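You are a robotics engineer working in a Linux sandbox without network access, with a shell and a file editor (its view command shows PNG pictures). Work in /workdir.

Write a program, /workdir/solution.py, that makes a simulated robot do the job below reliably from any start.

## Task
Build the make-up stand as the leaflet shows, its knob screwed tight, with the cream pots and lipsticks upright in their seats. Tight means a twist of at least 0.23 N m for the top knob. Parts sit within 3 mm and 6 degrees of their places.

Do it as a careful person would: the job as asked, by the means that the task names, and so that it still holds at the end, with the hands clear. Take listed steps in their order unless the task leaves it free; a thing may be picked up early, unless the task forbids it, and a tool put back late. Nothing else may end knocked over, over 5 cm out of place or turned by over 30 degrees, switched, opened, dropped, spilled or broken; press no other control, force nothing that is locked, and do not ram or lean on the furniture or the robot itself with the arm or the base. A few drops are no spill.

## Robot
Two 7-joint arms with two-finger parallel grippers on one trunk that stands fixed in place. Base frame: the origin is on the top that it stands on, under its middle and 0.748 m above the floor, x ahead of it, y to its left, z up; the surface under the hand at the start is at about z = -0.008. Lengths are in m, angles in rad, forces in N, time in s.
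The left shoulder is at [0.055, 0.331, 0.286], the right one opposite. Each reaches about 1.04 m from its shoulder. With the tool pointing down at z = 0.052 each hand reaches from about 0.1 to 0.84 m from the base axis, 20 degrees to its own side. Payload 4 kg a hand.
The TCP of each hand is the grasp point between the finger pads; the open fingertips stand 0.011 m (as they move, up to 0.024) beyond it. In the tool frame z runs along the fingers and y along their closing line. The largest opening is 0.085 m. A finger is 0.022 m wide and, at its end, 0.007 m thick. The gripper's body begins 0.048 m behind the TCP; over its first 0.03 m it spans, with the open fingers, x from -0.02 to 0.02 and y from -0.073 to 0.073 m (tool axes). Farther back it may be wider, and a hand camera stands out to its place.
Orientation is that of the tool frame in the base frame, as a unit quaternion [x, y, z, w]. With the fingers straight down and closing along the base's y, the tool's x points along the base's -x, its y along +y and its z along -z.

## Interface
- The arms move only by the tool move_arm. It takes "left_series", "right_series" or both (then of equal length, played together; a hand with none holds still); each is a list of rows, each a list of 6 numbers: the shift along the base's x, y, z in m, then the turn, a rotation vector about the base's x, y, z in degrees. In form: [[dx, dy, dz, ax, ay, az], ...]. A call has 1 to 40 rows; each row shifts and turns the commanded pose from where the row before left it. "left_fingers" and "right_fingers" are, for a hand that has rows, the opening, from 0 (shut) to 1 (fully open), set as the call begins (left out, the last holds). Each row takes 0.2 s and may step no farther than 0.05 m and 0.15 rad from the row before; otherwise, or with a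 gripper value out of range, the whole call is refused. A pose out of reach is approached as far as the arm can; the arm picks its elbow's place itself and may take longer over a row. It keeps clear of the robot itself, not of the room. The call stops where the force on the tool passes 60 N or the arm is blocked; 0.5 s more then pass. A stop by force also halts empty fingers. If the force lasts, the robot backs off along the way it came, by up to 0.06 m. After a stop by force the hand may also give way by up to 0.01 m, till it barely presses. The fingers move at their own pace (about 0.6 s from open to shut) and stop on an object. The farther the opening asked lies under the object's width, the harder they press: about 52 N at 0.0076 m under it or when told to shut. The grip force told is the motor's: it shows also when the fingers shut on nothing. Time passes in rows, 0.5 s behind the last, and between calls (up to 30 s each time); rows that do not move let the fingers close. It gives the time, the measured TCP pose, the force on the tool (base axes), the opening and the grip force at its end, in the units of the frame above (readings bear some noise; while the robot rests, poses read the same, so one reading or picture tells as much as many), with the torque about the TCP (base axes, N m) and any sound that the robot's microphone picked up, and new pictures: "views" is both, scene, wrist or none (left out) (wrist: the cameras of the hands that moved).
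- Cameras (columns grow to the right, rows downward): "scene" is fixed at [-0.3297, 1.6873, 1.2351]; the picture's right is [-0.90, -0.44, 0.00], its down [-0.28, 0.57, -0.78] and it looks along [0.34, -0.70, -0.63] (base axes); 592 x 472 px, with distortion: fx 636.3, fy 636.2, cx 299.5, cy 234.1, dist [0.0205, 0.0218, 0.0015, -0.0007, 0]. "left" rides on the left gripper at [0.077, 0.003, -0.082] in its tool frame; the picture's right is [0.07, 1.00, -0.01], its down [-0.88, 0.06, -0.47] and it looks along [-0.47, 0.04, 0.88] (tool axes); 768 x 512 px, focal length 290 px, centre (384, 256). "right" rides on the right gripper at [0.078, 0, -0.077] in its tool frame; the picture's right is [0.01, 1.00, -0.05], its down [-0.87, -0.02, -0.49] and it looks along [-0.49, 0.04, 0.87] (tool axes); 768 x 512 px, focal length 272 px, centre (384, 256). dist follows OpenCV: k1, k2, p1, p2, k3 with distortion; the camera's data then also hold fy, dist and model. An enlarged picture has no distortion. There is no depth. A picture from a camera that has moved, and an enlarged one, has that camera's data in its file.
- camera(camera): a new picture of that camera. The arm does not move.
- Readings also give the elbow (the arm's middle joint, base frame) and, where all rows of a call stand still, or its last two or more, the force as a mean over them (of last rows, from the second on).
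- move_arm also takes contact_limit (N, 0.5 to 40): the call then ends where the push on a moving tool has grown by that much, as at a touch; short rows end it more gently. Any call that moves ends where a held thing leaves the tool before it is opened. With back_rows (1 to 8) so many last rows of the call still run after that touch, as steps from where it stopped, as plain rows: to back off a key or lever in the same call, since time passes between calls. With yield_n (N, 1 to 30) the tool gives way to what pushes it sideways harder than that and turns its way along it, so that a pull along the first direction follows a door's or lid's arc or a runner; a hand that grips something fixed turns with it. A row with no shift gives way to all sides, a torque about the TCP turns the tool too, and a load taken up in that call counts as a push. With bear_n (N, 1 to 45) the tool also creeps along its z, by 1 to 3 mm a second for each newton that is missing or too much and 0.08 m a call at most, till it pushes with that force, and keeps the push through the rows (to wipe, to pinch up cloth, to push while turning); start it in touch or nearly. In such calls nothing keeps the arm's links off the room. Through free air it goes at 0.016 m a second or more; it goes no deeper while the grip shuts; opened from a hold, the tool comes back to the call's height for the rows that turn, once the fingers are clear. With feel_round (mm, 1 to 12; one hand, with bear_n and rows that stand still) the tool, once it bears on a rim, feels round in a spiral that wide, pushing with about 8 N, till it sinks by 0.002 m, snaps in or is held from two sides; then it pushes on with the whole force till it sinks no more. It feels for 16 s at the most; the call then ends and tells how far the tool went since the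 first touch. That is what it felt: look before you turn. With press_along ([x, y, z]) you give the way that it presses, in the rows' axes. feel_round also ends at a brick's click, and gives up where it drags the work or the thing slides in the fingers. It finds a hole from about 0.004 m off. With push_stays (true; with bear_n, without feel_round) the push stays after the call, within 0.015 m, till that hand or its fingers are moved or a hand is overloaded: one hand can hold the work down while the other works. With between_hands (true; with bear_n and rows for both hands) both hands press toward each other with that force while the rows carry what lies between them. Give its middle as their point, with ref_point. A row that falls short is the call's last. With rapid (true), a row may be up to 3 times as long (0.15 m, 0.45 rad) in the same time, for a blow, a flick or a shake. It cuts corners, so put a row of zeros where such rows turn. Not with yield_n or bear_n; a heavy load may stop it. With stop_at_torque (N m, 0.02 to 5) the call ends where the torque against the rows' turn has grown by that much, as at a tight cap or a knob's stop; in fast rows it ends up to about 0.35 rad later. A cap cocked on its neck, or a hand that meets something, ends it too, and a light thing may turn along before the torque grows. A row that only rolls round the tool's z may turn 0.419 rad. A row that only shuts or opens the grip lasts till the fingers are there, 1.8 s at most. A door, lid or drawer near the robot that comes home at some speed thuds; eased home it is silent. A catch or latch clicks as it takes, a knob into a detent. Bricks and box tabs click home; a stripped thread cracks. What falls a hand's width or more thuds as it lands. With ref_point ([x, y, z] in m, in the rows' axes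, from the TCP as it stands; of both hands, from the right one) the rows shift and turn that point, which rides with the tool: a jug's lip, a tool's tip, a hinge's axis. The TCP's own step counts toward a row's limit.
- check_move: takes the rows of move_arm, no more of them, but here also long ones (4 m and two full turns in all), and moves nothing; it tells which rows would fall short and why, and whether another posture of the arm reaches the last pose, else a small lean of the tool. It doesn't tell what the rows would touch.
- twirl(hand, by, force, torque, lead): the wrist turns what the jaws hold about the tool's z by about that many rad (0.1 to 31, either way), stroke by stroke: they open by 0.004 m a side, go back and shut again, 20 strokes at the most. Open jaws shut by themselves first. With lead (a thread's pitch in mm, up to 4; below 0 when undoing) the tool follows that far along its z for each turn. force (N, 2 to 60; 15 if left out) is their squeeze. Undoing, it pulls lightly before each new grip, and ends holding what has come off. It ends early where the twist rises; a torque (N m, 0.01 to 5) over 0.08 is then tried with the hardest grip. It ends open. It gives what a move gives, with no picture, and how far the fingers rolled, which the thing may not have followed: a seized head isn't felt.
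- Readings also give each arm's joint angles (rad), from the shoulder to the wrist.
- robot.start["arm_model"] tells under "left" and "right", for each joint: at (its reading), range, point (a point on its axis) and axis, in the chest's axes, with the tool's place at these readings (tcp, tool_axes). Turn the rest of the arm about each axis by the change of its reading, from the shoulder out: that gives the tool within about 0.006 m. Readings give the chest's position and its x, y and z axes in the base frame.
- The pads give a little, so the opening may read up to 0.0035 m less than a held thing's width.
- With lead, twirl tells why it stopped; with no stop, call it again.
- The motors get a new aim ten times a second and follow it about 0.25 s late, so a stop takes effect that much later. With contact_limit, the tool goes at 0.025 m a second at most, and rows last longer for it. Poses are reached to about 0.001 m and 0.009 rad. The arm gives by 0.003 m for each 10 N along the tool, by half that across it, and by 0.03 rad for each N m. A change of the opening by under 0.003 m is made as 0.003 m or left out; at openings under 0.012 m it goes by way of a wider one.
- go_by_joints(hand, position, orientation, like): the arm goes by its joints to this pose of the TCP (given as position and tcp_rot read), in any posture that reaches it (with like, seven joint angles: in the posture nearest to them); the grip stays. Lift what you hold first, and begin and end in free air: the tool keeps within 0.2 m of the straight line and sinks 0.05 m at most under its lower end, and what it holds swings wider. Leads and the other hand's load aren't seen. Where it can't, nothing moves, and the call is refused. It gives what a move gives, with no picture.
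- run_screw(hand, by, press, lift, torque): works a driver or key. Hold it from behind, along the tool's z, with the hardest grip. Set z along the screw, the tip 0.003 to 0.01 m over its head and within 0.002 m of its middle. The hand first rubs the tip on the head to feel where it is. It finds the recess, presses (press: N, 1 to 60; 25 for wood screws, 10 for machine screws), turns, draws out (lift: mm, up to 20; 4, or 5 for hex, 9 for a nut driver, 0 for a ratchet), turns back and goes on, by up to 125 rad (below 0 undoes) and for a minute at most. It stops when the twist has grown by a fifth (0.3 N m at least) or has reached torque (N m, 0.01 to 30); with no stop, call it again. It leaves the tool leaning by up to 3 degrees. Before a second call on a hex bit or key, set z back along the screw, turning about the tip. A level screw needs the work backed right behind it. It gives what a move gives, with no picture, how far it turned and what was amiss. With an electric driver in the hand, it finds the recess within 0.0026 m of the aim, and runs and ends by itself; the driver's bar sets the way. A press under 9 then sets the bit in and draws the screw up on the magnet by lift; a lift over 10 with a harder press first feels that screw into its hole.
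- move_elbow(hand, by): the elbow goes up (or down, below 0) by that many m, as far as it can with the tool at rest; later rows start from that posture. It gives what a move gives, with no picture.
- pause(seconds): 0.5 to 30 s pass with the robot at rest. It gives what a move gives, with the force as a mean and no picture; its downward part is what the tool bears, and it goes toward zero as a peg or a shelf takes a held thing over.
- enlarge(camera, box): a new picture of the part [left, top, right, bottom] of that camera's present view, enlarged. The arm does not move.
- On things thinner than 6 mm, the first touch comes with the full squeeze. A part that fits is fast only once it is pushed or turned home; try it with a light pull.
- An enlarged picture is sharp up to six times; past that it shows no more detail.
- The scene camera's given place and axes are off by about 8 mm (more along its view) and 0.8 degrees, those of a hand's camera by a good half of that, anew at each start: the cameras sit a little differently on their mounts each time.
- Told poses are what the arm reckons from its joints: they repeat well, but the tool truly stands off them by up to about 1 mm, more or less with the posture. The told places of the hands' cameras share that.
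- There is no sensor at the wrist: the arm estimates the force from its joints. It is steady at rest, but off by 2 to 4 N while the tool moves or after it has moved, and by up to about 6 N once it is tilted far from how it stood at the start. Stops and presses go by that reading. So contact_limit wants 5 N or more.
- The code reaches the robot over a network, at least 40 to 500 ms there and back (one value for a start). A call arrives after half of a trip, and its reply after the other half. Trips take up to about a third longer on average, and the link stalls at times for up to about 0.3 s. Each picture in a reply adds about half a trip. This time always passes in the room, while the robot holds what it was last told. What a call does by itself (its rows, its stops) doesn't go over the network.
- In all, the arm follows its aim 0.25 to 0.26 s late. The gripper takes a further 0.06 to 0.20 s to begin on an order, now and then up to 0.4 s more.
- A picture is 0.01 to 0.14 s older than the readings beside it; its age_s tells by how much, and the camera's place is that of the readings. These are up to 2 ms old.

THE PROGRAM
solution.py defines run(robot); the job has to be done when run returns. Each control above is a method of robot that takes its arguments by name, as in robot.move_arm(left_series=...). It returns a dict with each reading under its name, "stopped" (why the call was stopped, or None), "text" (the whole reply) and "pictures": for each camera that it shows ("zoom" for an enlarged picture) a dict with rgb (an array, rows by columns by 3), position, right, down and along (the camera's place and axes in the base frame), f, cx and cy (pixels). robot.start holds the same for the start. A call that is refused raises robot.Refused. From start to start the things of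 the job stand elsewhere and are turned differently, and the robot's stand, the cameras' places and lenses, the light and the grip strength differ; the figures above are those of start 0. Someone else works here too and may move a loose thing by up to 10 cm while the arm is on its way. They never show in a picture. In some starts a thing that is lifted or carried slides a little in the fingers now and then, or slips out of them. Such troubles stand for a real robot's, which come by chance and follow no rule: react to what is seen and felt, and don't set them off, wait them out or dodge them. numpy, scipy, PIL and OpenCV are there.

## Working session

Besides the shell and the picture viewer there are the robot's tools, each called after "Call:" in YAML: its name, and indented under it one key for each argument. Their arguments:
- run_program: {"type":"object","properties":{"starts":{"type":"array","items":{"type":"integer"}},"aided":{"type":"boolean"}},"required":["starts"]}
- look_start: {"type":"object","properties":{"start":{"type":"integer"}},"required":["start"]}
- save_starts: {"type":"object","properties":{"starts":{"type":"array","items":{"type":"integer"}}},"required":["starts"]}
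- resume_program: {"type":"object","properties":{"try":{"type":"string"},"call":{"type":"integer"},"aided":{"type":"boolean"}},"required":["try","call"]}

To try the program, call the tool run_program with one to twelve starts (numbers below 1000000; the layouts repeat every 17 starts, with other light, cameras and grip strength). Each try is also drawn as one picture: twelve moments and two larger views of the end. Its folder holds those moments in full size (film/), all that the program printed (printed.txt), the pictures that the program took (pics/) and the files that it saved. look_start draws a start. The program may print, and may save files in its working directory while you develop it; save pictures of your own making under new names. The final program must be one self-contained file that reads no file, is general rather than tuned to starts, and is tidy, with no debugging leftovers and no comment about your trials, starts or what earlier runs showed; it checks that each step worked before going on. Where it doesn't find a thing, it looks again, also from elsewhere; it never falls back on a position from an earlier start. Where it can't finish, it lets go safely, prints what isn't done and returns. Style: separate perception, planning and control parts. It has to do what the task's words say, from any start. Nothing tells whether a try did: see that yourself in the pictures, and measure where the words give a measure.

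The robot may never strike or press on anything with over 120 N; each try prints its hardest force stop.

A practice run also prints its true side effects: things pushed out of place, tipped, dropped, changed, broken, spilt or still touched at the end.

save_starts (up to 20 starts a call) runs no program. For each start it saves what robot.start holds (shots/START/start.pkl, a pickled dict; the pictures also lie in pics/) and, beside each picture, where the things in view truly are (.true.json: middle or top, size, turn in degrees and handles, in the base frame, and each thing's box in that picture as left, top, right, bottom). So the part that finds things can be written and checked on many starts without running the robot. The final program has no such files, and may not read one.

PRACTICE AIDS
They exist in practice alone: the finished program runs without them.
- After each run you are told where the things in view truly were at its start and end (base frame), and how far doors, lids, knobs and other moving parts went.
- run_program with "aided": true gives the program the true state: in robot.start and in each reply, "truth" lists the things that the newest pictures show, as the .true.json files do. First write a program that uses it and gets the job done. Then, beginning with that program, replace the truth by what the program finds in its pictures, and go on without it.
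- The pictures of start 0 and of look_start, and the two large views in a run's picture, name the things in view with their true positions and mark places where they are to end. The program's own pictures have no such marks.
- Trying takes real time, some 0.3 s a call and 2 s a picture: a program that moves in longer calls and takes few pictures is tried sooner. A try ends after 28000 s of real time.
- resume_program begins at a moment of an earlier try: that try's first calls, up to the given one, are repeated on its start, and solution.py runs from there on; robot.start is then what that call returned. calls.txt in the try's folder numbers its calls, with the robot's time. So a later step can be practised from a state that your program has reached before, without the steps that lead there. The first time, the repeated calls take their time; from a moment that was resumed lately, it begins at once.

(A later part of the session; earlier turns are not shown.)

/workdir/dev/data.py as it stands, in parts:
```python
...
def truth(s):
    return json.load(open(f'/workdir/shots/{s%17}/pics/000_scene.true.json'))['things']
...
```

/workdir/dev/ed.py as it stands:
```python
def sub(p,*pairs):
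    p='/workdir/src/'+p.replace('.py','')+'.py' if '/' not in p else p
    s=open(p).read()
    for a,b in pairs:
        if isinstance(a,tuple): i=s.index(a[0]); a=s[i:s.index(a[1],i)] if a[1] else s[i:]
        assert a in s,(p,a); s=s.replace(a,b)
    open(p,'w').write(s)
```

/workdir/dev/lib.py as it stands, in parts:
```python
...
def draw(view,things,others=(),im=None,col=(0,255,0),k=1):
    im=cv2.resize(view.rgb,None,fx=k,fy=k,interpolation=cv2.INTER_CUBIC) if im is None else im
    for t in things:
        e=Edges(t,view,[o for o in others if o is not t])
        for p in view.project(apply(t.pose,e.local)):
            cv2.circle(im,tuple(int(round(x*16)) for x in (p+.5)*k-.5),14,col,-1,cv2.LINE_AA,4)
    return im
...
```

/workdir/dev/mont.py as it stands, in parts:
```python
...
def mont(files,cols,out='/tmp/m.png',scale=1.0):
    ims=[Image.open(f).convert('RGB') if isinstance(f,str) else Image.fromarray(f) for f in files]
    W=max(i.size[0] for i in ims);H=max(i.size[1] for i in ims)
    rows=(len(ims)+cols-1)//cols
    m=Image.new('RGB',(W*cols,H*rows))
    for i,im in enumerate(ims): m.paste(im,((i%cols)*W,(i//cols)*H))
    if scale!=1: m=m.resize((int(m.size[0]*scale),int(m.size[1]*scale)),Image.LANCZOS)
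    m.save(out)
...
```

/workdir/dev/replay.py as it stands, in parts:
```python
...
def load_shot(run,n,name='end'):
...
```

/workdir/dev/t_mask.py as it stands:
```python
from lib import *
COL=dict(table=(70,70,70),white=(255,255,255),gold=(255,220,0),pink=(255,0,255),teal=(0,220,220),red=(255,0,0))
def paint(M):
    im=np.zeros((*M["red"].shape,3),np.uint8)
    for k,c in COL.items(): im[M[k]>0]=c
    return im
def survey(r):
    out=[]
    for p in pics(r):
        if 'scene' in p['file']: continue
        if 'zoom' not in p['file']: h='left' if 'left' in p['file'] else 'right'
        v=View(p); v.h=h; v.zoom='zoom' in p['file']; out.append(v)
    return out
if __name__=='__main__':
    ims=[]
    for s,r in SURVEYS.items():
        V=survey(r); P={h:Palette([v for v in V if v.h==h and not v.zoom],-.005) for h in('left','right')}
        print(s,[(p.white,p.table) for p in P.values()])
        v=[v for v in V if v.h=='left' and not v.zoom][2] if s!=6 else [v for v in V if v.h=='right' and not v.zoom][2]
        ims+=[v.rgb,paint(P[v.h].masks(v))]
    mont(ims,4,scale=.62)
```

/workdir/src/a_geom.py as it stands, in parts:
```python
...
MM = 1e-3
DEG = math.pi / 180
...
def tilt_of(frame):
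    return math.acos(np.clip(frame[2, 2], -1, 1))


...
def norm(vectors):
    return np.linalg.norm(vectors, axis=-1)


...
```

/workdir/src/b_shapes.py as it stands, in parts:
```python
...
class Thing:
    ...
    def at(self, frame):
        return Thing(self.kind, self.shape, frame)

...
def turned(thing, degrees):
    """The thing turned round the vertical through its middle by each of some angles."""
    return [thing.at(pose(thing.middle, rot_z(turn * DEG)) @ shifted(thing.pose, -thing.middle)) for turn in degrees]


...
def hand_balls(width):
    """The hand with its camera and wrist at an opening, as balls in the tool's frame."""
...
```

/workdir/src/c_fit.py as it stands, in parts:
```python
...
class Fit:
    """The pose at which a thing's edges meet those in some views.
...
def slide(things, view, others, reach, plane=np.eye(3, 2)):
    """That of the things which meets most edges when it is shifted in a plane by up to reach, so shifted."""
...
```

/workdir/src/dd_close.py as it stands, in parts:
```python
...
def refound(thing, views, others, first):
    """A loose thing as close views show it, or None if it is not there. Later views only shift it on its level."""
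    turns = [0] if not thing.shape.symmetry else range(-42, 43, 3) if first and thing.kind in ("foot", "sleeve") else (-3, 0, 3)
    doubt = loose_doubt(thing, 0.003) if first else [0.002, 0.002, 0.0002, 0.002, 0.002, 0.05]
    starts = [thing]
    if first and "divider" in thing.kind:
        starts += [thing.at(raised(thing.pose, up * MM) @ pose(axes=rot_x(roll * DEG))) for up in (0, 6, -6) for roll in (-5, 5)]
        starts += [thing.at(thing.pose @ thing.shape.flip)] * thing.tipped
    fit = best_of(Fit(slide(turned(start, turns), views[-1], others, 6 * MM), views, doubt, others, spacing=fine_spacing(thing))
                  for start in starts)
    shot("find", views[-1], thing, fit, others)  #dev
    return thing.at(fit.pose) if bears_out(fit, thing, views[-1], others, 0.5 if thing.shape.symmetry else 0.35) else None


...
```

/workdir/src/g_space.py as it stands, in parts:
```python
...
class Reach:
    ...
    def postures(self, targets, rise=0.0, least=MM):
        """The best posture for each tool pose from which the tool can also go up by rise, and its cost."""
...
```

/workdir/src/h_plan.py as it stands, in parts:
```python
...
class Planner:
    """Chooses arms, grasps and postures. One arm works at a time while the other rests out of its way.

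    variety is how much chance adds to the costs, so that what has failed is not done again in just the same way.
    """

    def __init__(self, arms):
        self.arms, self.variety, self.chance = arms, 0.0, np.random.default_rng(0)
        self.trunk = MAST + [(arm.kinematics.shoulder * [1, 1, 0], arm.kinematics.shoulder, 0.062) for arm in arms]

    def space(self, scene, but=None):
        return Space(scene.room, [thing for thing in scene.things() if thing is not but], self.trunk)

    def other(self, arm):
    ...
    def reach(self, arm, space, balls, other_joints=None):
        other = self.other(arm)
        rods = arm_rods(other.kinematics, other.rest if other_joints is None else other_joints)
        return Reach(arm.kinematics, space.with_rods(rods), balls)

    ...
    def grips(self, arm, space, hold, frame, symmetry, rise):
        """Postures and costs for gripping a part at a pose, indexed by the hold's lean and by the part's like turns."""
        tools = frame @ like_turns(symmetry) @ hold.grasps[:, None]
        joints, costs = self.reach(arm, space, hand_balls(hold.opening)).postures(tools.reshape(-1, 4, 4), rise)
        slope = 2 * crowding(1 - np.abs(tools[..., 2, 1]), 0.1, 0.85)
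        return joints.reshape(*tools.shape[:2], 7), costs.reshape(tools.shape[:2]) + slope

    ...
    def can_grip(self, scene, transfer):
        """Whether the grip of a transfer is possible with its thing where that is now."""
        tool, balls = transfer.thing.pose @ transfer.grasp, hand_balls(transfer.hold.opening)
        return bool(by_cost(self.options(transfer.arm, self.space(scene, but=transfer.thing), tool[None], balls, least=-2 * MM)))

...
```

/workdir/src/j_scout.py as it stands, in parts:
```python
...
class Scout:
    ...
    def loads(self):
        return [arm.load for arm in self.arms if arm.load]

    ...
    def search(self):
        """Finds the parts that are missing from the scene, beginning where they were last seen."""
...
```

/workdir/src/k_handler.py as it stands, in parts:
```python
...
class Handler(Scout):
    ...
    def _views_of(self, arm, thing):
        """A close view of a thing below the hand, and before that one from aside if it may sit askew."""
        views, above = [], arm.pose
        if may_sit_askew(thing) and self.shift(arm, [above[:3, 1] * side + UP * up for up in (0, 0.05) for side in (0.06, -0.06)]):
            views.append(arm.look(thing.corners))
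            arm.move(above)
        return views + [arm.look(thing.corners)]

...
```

```bash
cd /workdir/dev && cat tr.py | head -20; cat > tmp.py <<'EOF'
from ed import sub
sub('dd_close',('''        starts += [thing.at(thing.pose @ thing.shape.flip)] * thing.tipped
''','''        starts = [start.at(frame) for start in starts for frame in (start.pose, start.pose @ thing.shape.flip)]
'''),
('''    fit = best_of(Fit(slide(turned(start''','''    fit = best_of(Fit(slide(turned(start'''))
sub('k_handler',('for up in (0, 0.05) for side in (0.06, -0.06)]','for up in (0, 0.05) for side in (0.08, -0.08, 0.05, -0.05)]'))
sub('h_plan',('''        joints, costs = self.reach(arm, space, hand_balls(hold.opening)).postures(tools.reshape(-1, 4, 4), rise)
''','''        least = MM * (1 - min(2 * self.variety, 2.5))
        joints, costs = self.reach(arm, space, hand_balls(hold.opening)).postures(tools.reshape(-1, 4, 4), rise, least)
'''),('balls, least=-2 * MM)))','balls, least=-3 * MM)))'),
('''is not done again in just the same way.
''','''is not done again in just the same way.
    It also lets the fingers go into tighter places.
'''))
EOF
python tmp.py; cat > t_flip.py <<'EOF'
from replay import *
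import re
for run in [r for a in sys.argv[1:] for r in sorted(glob.glob('/workdir/runs/'+a))]:
    T=[json.loads(l) for l in open(run+'/truth.jsonl')]; last=False
    for l in open(run+'/log.txt'):
        m=re.search(r'FIT (\d+) find \w+ divider q (\S+) w (\S+) n (\d+)',l)
        if m and last:
            try: s,v,t,o,f=load_shot(run,int(m[1]))
            except Exception as e: continue
            R=[]; b0=globals().setdefault('b0',best_of)
            def best_of(fits): R.extend(fits); return b0(R)
            g=refound(t,[v.before,v],o,True); tr=[x for tt,xs in T if abs(tt-float(l[:6]))<10 for x in xs if 'divider' in x['name'] and norm(np.array(x['centre'])-t.middle)<.015]
            sc=lambda F:max(x.quality+.3*x.weakest for x in F)
            tl=tr and tr[-1].get('tilt',0)
            if tilt_of(g.pose)>.2 or tl or abs(sc(R[::2])-sc(R[1::2]))<.12: print(run[-2:],m[1],'true',tl,'was %.0f got %.0f'%(tilt_of(t.pose)/DEG,tilt_of(g.pose)/DEG),'%.2f %.2f'%(sc(R[::2]),sc(R[1::2])))
        last='FIT' not in l and (('PICK' in l) or last)
EOF
head -c 400 ../runs/030_start20/truth.jsonl; echo; timeout 550 python t_flip.py '030_start2[078]' 030_start19
```

```text
import json,sys
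run=sys.argv[1]; run=run if '_' in run else '%s_start%s'%tuple(run.split(':')); seen=set()
for l in open('/workdir/runs/%s/truth.jsonl'%run):
    t,tr=json.loads(l)
    for x in tr:
        k=(x['name'],tuple(x['centre']),x['tilt'])
        if sys.argv[2] in x['name'] and k not in seen and t>float((sys.argv[3:]+[0])[0]): print(t,x['name'],x['centre'],x['yaw'],x['tilt'],x['foot_top_z'])
        seen.add(k)
[3.3, [{"name": "stand foot", "centre": [0.264, 0.111, 0.081], "size": [0.161, 0.161, 0.179], "yaw": -16.0, "tilt": 0, "foot_top_z": [-0.008, 0.171]}, {"name": "large tier", "centre": [0.489, 0.365, 0.008], "size": [0.215, 0.215, 0.032], "yaw": -94.0, "tilt": 0, "foot_top_z": [-0.008, 0.024]}, {"name": "small tier", "centre": [0.453, -0.255, 0.008], "size": [0.161, 0.161, 0.032], "yaw": 160.0, "tiTraceback (most recent call last):
  File "/workdir/dev/t_flip.py", line 15, in <module>
    if tilt_of(g.pose)>.2 or tl or abs(sc(R[::2])-sc(R[1::2]))<.12: print(run[-2:],m[1],'true',tl,'was %.0f got %.0f'%(tilt_of(t.pose)/DEG,tilt_of(g.pose)/DEG),'%.2f %.2f'%(sc(R[::2]),sc(R[1::2])))
                                       ~~^^^^^^^^
  File "/workdir/dev/t_flip.py", line 13, in <lambda>
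    sc=lambda F:max(x.quality+.3*x.weakest for x in F)
                ~~~^^^^^^^^^^^^^^^^^^^^^^^^^^^^^^^^^^^
ValueError: max() iterable argument is empty
```

```bash
cd /workdir/dev && sed -i 's/^            g=refound/            __import__("lib").best_of=best_of; g=refound/' t_flip.py && timeout 550 python t_flip.py '030_start2[078]' 030_start19
```

```text
20 051 true 10 was 170 got 10 0.85 1.28
20 052 true 10 was 10 got 10 1.20 0.86
20 132 true 4 was 6 got 4 0.94 0.79
20 138 true 90 was 90 got 89 1.18 0.86
20 144 true 90 was 91 got 90 1.14 0.87
20 152 true 180 was 1 got 180 0.94 1.04
20 168 true 90 was 90 got 88 1.08 0.92
20 172 true 90 was 90 got 90 0.90 0.67
27 102 true 9 was 0 got 1 0.79 0.79
27 113 true 9 was 5 got 9 1.13 0.87
27 127 true 180 was 180 got 1 0.92 0.99
27 128 true 180 was 1 got 180 0.88 1.28
27 158 true 180 was 1 got 179 0.94 1.12
27 184 true 90 was 90 got 91 1.08 0.92
27 188 true 90 was 90 got 90 0.99 0.84
28 112 true 0 was 1 got 0 1.00 0.91
28 126 true 180 was 1 got 180 0.92 1.04
28 132 true 90 was 90 got 91 1.17 0.92
28 136 true 90 was 90 got 89 1.21 0.83
28 140 true 90 was 90 got 90 1.05 0.87
19 039 true 0 was 0 got 0 0.98 0.93
19 115 true 0 was 9 got 5 0.82 0.77
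19 127 true 43 was 42 got 42 1.12 0.83
```

```bash
cd /workdir/dev && cat > tmp.py <<'EOF'
from replay import *
I=[];J=[]
for r,n in ((27,102),(27,127),(19,115),(20,152),(20,132)):
    s,v,t,o,f=load_shot('/workdir/runs/030_start%d'%r,n); g=refound(t,[v.before,v],o,True)
    I+=[draw(v.before,[g],o)]; J+=[draw(v,[g],o)]
    T=[json.loads(l) for l in open('/workdir/runs/030_start%d/truth.jsonl'%r)]
    print(t.middle,g.middle,[x['centre'] for tt,xs in T for x in xs if 'divider' in x['name'] and norm(np.array(x['centre'])-t.middle)<.015][-1])
mont(I+J,5,scale=.5)
EOF
python tmp.py
```

```text
[ 0.194 -0.084  0.015] [ 0.193 -0.087  0.014] [0.191, -0.086, 0.015]
[ 0.366 -0.231  0.008] [ 0.37  -0.235  0.011] [0.364, -0.231, 0.01]
[ 0.292 -0.041  0.023] [ 0.287 -0.037  0.021] [0.294, -0.04, 0.023]
[ 0.416 -0.058  0.011] [ 0.416 -0.057  0.009] [0.417, -0.058, 0.01]
[ 0.273 -0.233  0.012] [ 0.273 -0.229  0.014] [0.273, -0.229, 0.015]
```

View /tmp/m.png

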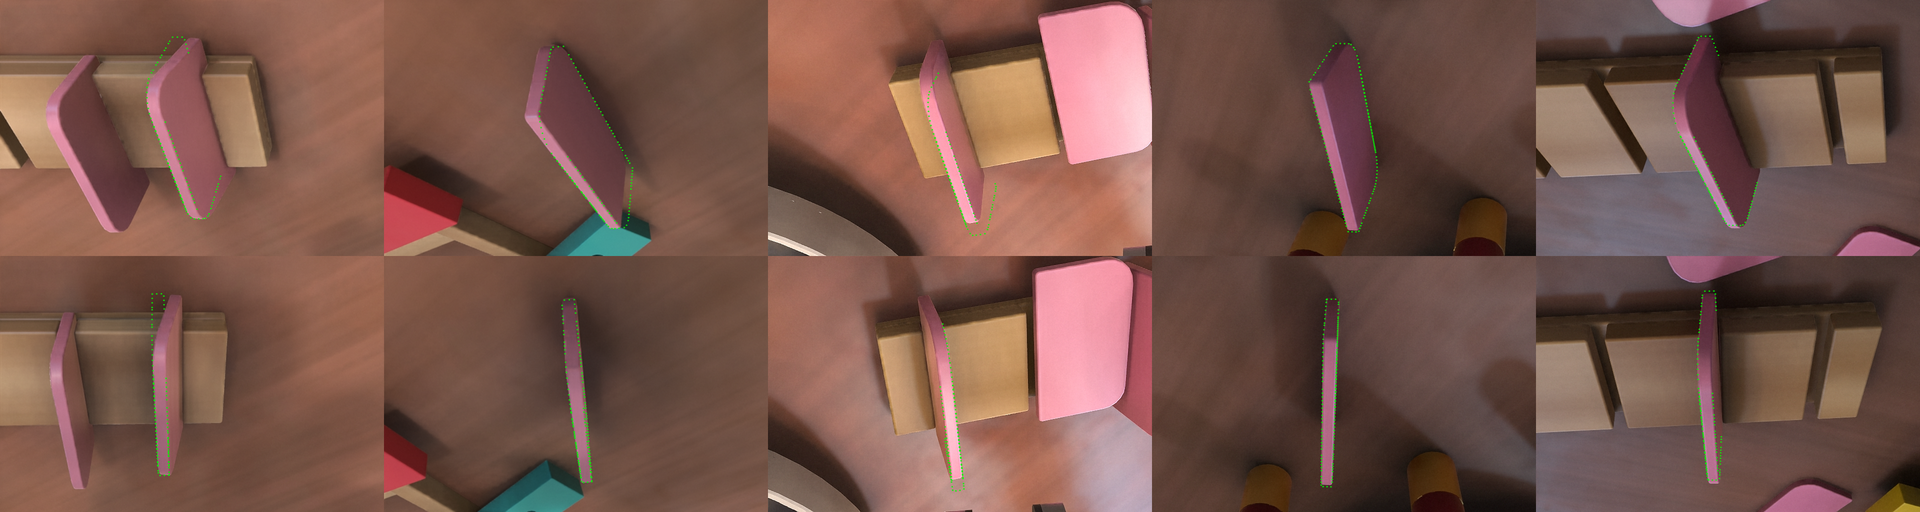

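```bash
cd /workdir; wc -l src/*; cat src/dd_close.py
```

```text
   127 src/a_geom.py
   290 src/b_shapes.py
   213 src/c_fit.py
   400 src/d_find.py
    78 src/dd_close.py
   139 src/e_scene.py
    82 src/f_kin.py
   203 src/g_space.py
   345 src/h_plan.py
   196 src/i_arm.py
   219 src/j_scout.py
   262 src/k_handler.py
   146 src/l_job.py
  2700 total
# =====================================================================================
# Perception: parts from close by
# =====================================================================================

def presence(thing, view, others):
    """The share of a thing's unhidden spots that show its colour, or 1 if too few are in sight to tell."""
    patch = thing.shape.patch
    points = apply(thing.pose, np.vstack([patch.mean(0) + share * (patch[::len(patch) // 30 + 1] - patch.mean(0)) for share in (0.4, 0.8)]))
    seen = in_sight(points, view, others)
    mask = cv2.dilate(view.masks[thing.shape.colour], np.ones((5, 5), np.uint8))
    return sample(mask, view.project(points[seen])).mean() if seen.mean() > 0.3 else 1.0


def bears_out(fit, thing, view, others, least):
    """Whether a fit shows that the thing is there: by most of its edges, or by a least share of them and its colour."""
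    return fit.quality > 0.8 or (fit.quality > least and presence(thing.at(fit.pose), view, others) > 0.3)


def is_gone(thing, view, others):
    """Whether a view shows that a thing is not where it was."""
    small = thing.shape.radius < 0.06
    if small and presence(thing, view, others) > 0.15:
        return False
    fit = Fit(thing, [view], loose_doubt(thing, 0.003), others, 4 * MM, spacing=2 * fine_spacing(thing))
    return fit.quality < 0.6 if small else fit.count > 120 and fit.quality < 0.4


def refound(thing, views, others, first):
    """A loose thing as close views show it, or None if it is not there. Later views only shift it on its level."""
    turns = [0] if not thing.shape.symmetry else range(-42, 43, 3) if first and thing.kind in ("foot", "sleeve") else (-3, 0, 3)
    doubt = loose_doubt(thing, 0.003) if first else [0.002, 0.002, 0.0002, 0.002, 0.002, 0.05]
    starts = [thing]
    if first and "divider" in thing.kind:
        starts += [thing.at(raised(thing.pose, up * MM) @ pose(axes=rot_x(roll * DEG))) for up in (0, 6, -6) for roll in (-5, 5)]
        starts = [start.at(frame) for start in starts for frame in (start.pose, start.pose @ thing.shape.flip)]
    fit = best_of(Fit(slide(turned(start, turns), views[-1], others, 6 * MM), views, doubt, others, spacing=fine_spacing(thing))
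                  for start in starts)
    shot("find", views[-1], thing, fit, others)  #dev
    return thing.at(fit.pose) if bears_out(fit, thing, views[-1], others, 0.5 if thing.shape.symmetry else 0.35) else None


def fine_spacing(thing):
    return 1.5 * MM if thing.shape.radius > 0.06 else 0.8 * MM


def grip_axes(tool):
    """Axes of which the second is the fingers' closing line and the third points upward."""
    level = unit(np.cross(tool[:3, 1], UP))
    return np.c_[level, tool[:3, 1], np.cross(level, tool[:3, 1])]


def steady_in_grip(thing, view, others, tool):
    """The fit of a thing that sits between the fingers about as it is thought to."""
    fit = Fit(thing, [view], [0.0007, 0.0007, 0.0002, 0.01, 0.008, 0.01], others, 2 * MM, grip_axes(tool), spacing=fine_spacing(thing))
    shot("held", view, thing, fit, others)  #dev
    return fit


def slid_in_grip(thing, view, others, tool):
    """The fit of a thing that may have slid and swung between the fingers. A tier may also droop."""
    axes, droop, reach = grip_axes(tool), *((0.05, 4 * MM) if "tier" in thing.kind else (0.004, 2 * MM))
    swung = [thing.at(tool @ pose(axes=rot_y(angle * DEG)) @ inverse(tool) @ thing.pose) for angle in range(-20, 21, 4)]
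    fit = Fit(slide(swung, view, others, 0.012, axes[:, ::2]), [view], [0.003, 0.0003, 0.003, droop, 0.1, 0.004], others, reach,
              axes, spacing=fine_spacing(thing))
    shot("slid", view, thing, fit, others)  #dev
    return fit


def as_left(thing, views, others):
    """A thing that has just been let go as close views show it, or None if it is not there."""
    for start in (thing, slide([thing.at(raised(thing.pose, up * MM)) for up in range(0, 25, 4)], views[0], others, 6 * MM)):
        fit = Fit(start, views, [0.001] * 3 + [0.03] * 3, others, 2.5 * MM, spacing=fine_spacing(thing))
        shot("left", views[0], thing, fit, others)  #dev
        if bears_out(fit, thing, views[0], others, 0.6 if thing.shape.symmetry else 0.45):
            return thing.at(fit.pose)
    return None
```

```bash
cd /workdir; cat src/c_fit.py; cat dev/t_flip.py
```

```text
# =====================================================================================
# Perception: pictures, and fitting shapes to their edges
# =====================================================================================

def told_camera(picture):
    return pose(picture["position"], rot(rotvec(np.c_[picture["right"], picture["down"], picture["along"]])))


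class View:
    """A picture with the pose of its camera. screens are the robot's own parts, which may hide things."""

    def __init__(self, picture, correction=np.eye(4), screens=()):
        self.told = told_camera(picture)
        self.camera, self.screens, self.masks = self.told @ correction, list(screens), {}
        self.focal, self.centre = picture["f"], np.array([picture["cx"], picture["cy"]]) - 0.5
        self.size = np.array(picture["rgb"].shape[1::-1])
        self.rgb = picture["rgb"]
        self.enlarged = self.focal > 0.5 * self.size[0]

    @property
    @functools.lru_cache(6)
    def colours(self):
        return cv2.GaussianBlur(np.float32(self.rgb), (0, 0), 0.8)

    @property
    @functools.lru_cache(6)
    def levels(self):
        """The brightness round each pixel, in a picture of a quarter of the size."""
        return cv2.GaussianBlur(cv2.pyrDown(cv2.pyrDown(self.colours)), (0, 0), 1.4) + 10

    @property
    def eye(self):
        return self.camera[:3, 3]

    def project(self, points):
        local = apply(inverse(self.camera), points)
        return self.centre + self.focal * local[..., :2] / np.maximum(local[..., 2:], 1e-3)

    def on_level(self, pixels, height):
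        """Where the rays through the pixels reach a height."""
        flat = (np.asarray(pixels) - self.centre) / self.focal
        rays = np.concatenate([flat, np.ones_like(flat[..., :1])], axis=-1) @ self.camera[:3, :3].T
        return self.eye + rays * (height - self.eye[2]) / np.minimum(rays[..., 2:], -1e-3)

    def shows(self, pixels, border=3):
        return ((pixels >= border) & (pixels < self.size - 1 - border)).all(-1)

    def pixel_size(self, point):
        return max(apply(inverse(self.camera), point)[2], 0.02) / self.focal

    def laid_flat(self, image, corner, step, cells):
        """The image as a level grid shows it. Its first index counts steps along x from the corner."""
        lens = np.array([[self.focal, 0, self.centre[0]], [0, self.focal, self.centre[1]], [0, 0, 1]])
        matrix = lens @ self.camera[:3, :3].T @ np.c_[[0, step, 0], [step, 0, 0], corner - self.eye]
        flat = cv2.warpPerspective(image, matrix, tuple(cells[::-1]), flags=cv2.INTER_NEAREST | cv2.WARP_INVERSE_MAP)
        rows, columns = np.ogrid[:cells[0], :cells[1]]
        return flat * (matrix[2, 0] * columns > -matrix[2, 1] * rows - matrix[2, 2])

    def stencil(self, points):
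        """The pixels that the convex hull of the points covers."""
        image = np.zeros(self.size[::-1], np.uint8)
        hull = cv2.convexHull(np.int32(np.clip(self.project(points), -1e4, 1e4).round()))
        return cv2.fillConvexPoly(image, hull, 1) > 0


def sample(image, pixels):
    """Values of an image between its pixels."""
    flat = np.float32(pixels).reshape(-1, 2)
    padded = np.zeros((-(-max(len(flat), 1) // 1024) * 1024, 2), np.float32)
    padded[:len(flat)] = np.clip(flat, -1e4, 1e4)
    values = cv2.remap(image, padded.reshape(-1, 1024, 2), None, cv2.INTER_LINEAR, borderMode=cv2.BORDER_REPLICATE)
    return values.reshape(len(padded), -1)[:len(flat)].reshape(np.shape(pixels)[:-1] + image.shape[2:])


class Edges:
    """Points on the edges of a thing that a view should show, with their outward normals in it."""

    def __init__(self, thing, view, others=(), spacing=1.5 * MM):
        lines = []
        for index, solid in enumerate(thing.shape.outlined):
            flat = np.float32(view.project(apply(thing.pose, solid.corners)))
            hull = cv2.convexHull(flat, clockwise=True, returnPoints=False).ravel()
            lines.append((solid.corners[np.r_[hull, hull[0]]], OUTLINE, index))
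        lines += [(line, style, -1) for line, style in thing.shape.lines]
        parts = []
        for line, style, owner in lines:
            run = np.r_[0, np.cumsum(norm(np.diff(line, axis=0)))]
            count = max(int(run[-1] / spacing), 1)
            places = (np.arange(count) + 0.5) * run[-1] / count
            piece = np.searchsorted(run, places) - 1
            along = unit(line[piece + 1] - line[piece])
            parts.append(np.c_[line[piece] + along * (places - run[piece])[:, None], along,
                               np.full(count, style), np.full(count, owner)])
        table = np.vstack(parts)
        points = apply(thing.pose, table[:, :3])
        pixels = view.project(points)
        unshortened = norm(np.cross(unit(points - view.eye), table[:, 3:6] @ thing.pose[:3, :3].T))
        seen = np.diff(np.cumsum(np.minimum(unshortened + 0.1, 1)).astype(int), prepend=0) > 0
        seen &= view.shows(pixels) & ~thing.hides(points, view.eye, table[:, 7])
        for other in (*others, *view.screens):
            seen[seen] = ~other.hides(points[seen], view.eye)
        table, pixels = table[seen], pixels[seen]
        along = unit(view.project(apply(thing.pose, table[:, :3] + 0.1 * MM * table[:, 3:6])) - pixels)
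        self.view, self.local, self.styles, self.owners = view, table[:, :3], table[:, 6], table[:, 7]
        self.normals = np.c_[-along[:, 1], along[:, 0]]
        self.pixel = view.pixel_size(points[seen].mean(0) if seen.any() else thing.middle)

    def strengths(self, pixels):
        """How strongly the picture changes across the edges, at pixels given as (edge, any, 2)."""
        normals = self.normals[:, None]
        view = self.view
        change = sample(view.colours, pixels - normals) - sample(view.colours, pixels + normals)
        red, green, blue = np.moveaxis(change / sample(view.levels, pixels / 4), -1, 0)
        colour, light = np.hypot(red - green, blue - green), (red + green + blue) / 3
        styles = self.styles[:, None]
        return np.where(styles == BRIGHT_INSIDE, np.maximum(light, 0),
                        np.hypot(colour, light * np.where(styles == CREASE, 1.0, 0.5)))

    def nearest(self, frame, reach):
        """The edges in the picture near those of the thing at a pose: their pixels and their weights."""
        pixels = self.view.project(apply(frame, self.local))
        reach = max(reach / self.pixel, 2.0)
        steps = np.arange(-math.ceil(reach) - 1, math.ceil(reach) + 2)
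        across = pixels[:, None] + steps[:, None] * self.normals[:, None]
        along = self.normals[:, None, ::-1] * [1, -1]
        profile = np.mean([self.strengths(across + shift * along) for shift in (-1.5, 0, 1.5)], axis=0)
        before, here, after = profile[:, :-2], profile[:, 1:-1], profile[:, 2:]
        merit = ((here >= before) & (here > after)) * np.sqrt(here) * np.exp(-(steps[1:-1] / reach) ** 2)
        rows, best = np.arange(len(pixels)), merit.argmax(1)
        before, here, after = before[rows, best], here[rows, best], after[rows, best]
        offsets = steps[1:-1][best] + np.clip(0.5 * (after - before) / (2 * here - before - after + 1e-9), -1, 1)
        rise = here - np.percentile(profile, 20, axis=1)
        return pixels + offsets[:, None] * self.normals, np.clip((rise - 0.012) / 0.03, 0, 1) * (merit[rows, best] > 0)


class Fit:
    """The pose at which a thing's edges meet those in some views.

    doubt holds the standard deviations of the thing's given pose, three shifts and three turns along
    axes. quality is the share of its edges that the pictures show where the fitted pose has them, and
    weakest is that share among the edges of the worst direction. support also grows with their count.
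    """

    def __init__(self, thing, views, doubt, others=(), reach=3 * MM, axes=np.eye(3), start=None, spacing=1.5 * MM):
        frame = thing.pose if start is None else start
        pivot = UP * thing.shape.height / 2
        both = np.kron(np.eye(2), axes)
        prior = both @ np.diag(1 / np.square(doubt)) @ both.T
        for window in np.geomspace(reach, 0.6 * MM, 5 if reach > 1.5 * MM else 2):
            edges = [Edges(thing.at(frame), view, others, spacing) for view in views]
            edges = [each for each in edges if len(each.local)]
            found = [each.nearest(frame, window) for each in edges]
            for _ in range(4):
                middle = apply(frame, pivot)
                away = np.r_[middle - thing.middle, rotvec(frame[:3, :3] @ thing.pose[:3, :3].T)]
                normal, right = prior.copy(), -prior @ away
                for each, (pixels, weights) in zip(edges, found):
                    misses, slopes = self._misses(each, frame, pixels, middle)
                    noise = max(0.5, 0.25 * MM / each.pixel)
                    weights = weights / (1 + (misses / max(0.3 * window / each.pixel, 0.7)) ** 2) ** 2 / noise ** 2
                    normal += slopes.T @ (slopes * weights[:, None])
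                    right += slopes.T @ (misses * weights)
                step = np.linalg.solve(normal, right)
                frame = shifted(stepped(step) @ shifted(frame, -middle), middle)
        self.pose = frame
        self.doubt = np.sqrt(np.diag(np.linalg.inv(normal)))
        hits = [weights * (np.abs(self._misses(each, frame, pixels, middle)[0]) < max(1.2, 0.35 * MM / each.pixel))
                for each, (pixels, weights) in zip(edges, found)]
        self.count = sum(map(len, hits))
        self.quality = self.weakest = sum(map(np.sum, hits)) / max(self.count, 15)
        self.support = self.quality * math.sqrt(self.count)
        for each, hit in zip(edges, hits):
            facing = (each.normals @ np.array([heading(turn * 15 * DEG)[:2] for turn in range(12)]).T) ** 8
            self.weakest = min(self.weakest, ((hit @ facing + 1) / (facing.sum(0) + 1)).min())

    @staticmethod
    def _misses(edges, frame, pixels, middle):
        """How far the found edges lie from the thing's, in pixels, and how a change of pose moves these."""
        view = edges.view
        points = apply(frame, edges.local)
        local = apply(inverse(view.camera), points)
        flat = local[:, :2] / local[:, 2:]
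        slope = np.c_[edges.normals, -(edges.normals * flat).sum(1)] * view.focal / local[:, 2:] @ view.camera[:3, :3].T
        misses = ((pixels - view.centre - view.focal * flat) * edges.normals).sum(1)
        return misses, np.c_[slope, np.cross(points - middle, slope)]


def best_of(fits):
    """The best of some fits, which are made only till one of them is very good."""
    made = []
    for fit in fits:
        made.append(fit)
        if fit.quality > 0.93 and fit.weakest > 0.75:
            break
    return max(made, key=lambda fit: fit.quality + 0.3 * fit.weakest)


def slide(things, view, others, reach, plane=np.eye(3, 2)):
    """That of the things which meets most edges when it is shifted in a plane by up to reach, so shifted."""
    best, best_score = things[0], 0.0
    for thing in things:
        edges = Edges(thing, view, others, np.clip(thing.shape.radius / 16, MM, 6 * MM))
        if len(edges.local) < 8:
            continue
        steps = np.linspace(-reach, reach, 2 * int(np.clip(reach / (edges.pixel * 1.5), 1, 16)) + 1)
        shifts = np.array(list(itertools.product(steps, steps))) @ plane.T
        pixels = view.project(apply(thing.pose, edges.local)[:, None] + shifts)
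        scores = (np.minimum(edges.strengths(pixels), 0.12) * view.shows(pixels)).sum(0) / math.sqrt(len(pixels))
        if scores.max() > best_score:
            best, best_score = thing.at(shifted(thing.pose, shifts[scores.argmax()])), scores.max()
    return best


from replay import *
import re
for run in [r for a in sys.argv[1:] for r in sorted(glob.glob('/workdir/runs/'+a))]:
    T=[json.loads(l) for l in open(run+'/truth.jsonl')]; last=False
    for l in open(run+'/log.txt'):
        m=re.search(r'FIT (\d+) find \w+ divider q (\S+) w (\S+) n (\d+)',l)
        if m and last:
            try: s,v,t,o,f=load_shot(run,int(m[1]))
            except Exception as e: continue
            R=[]; b0=globals().setdefault('b0',best_of)
            def best_of(fits): R.extend(fits); return b0(R)
            __import__("lib").best_of=best_of; g=refound(t,[v.before,v],o,True); tr=[x for tt,xs in T if abs(tt-float(l[:6]))<10 for x in xs if 'divider' in x['name'] and norm(np.array(x['centre'])-t.middle)<.015]
            sc=lambda F:max(x.quality+.3*x.weakest for x in F)
            tl=tr and tr[-1].get('tilt',0)
            if tilt_of(g.pose)>.2 or tl or abs(sc(R[::2])-sc(R[1::2]))<.12: print(run[-2:],m[1],'true',tl,'was %.0f got %.0f'%(tilt_of(t.pose)/DEG,tilt_of(g.pose)/DEG),'%.2f %.2f'%(sc(R[::2]),sc(R[1::2])))
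        last='FIT' not in l and (('PICK' in l) or last)
```

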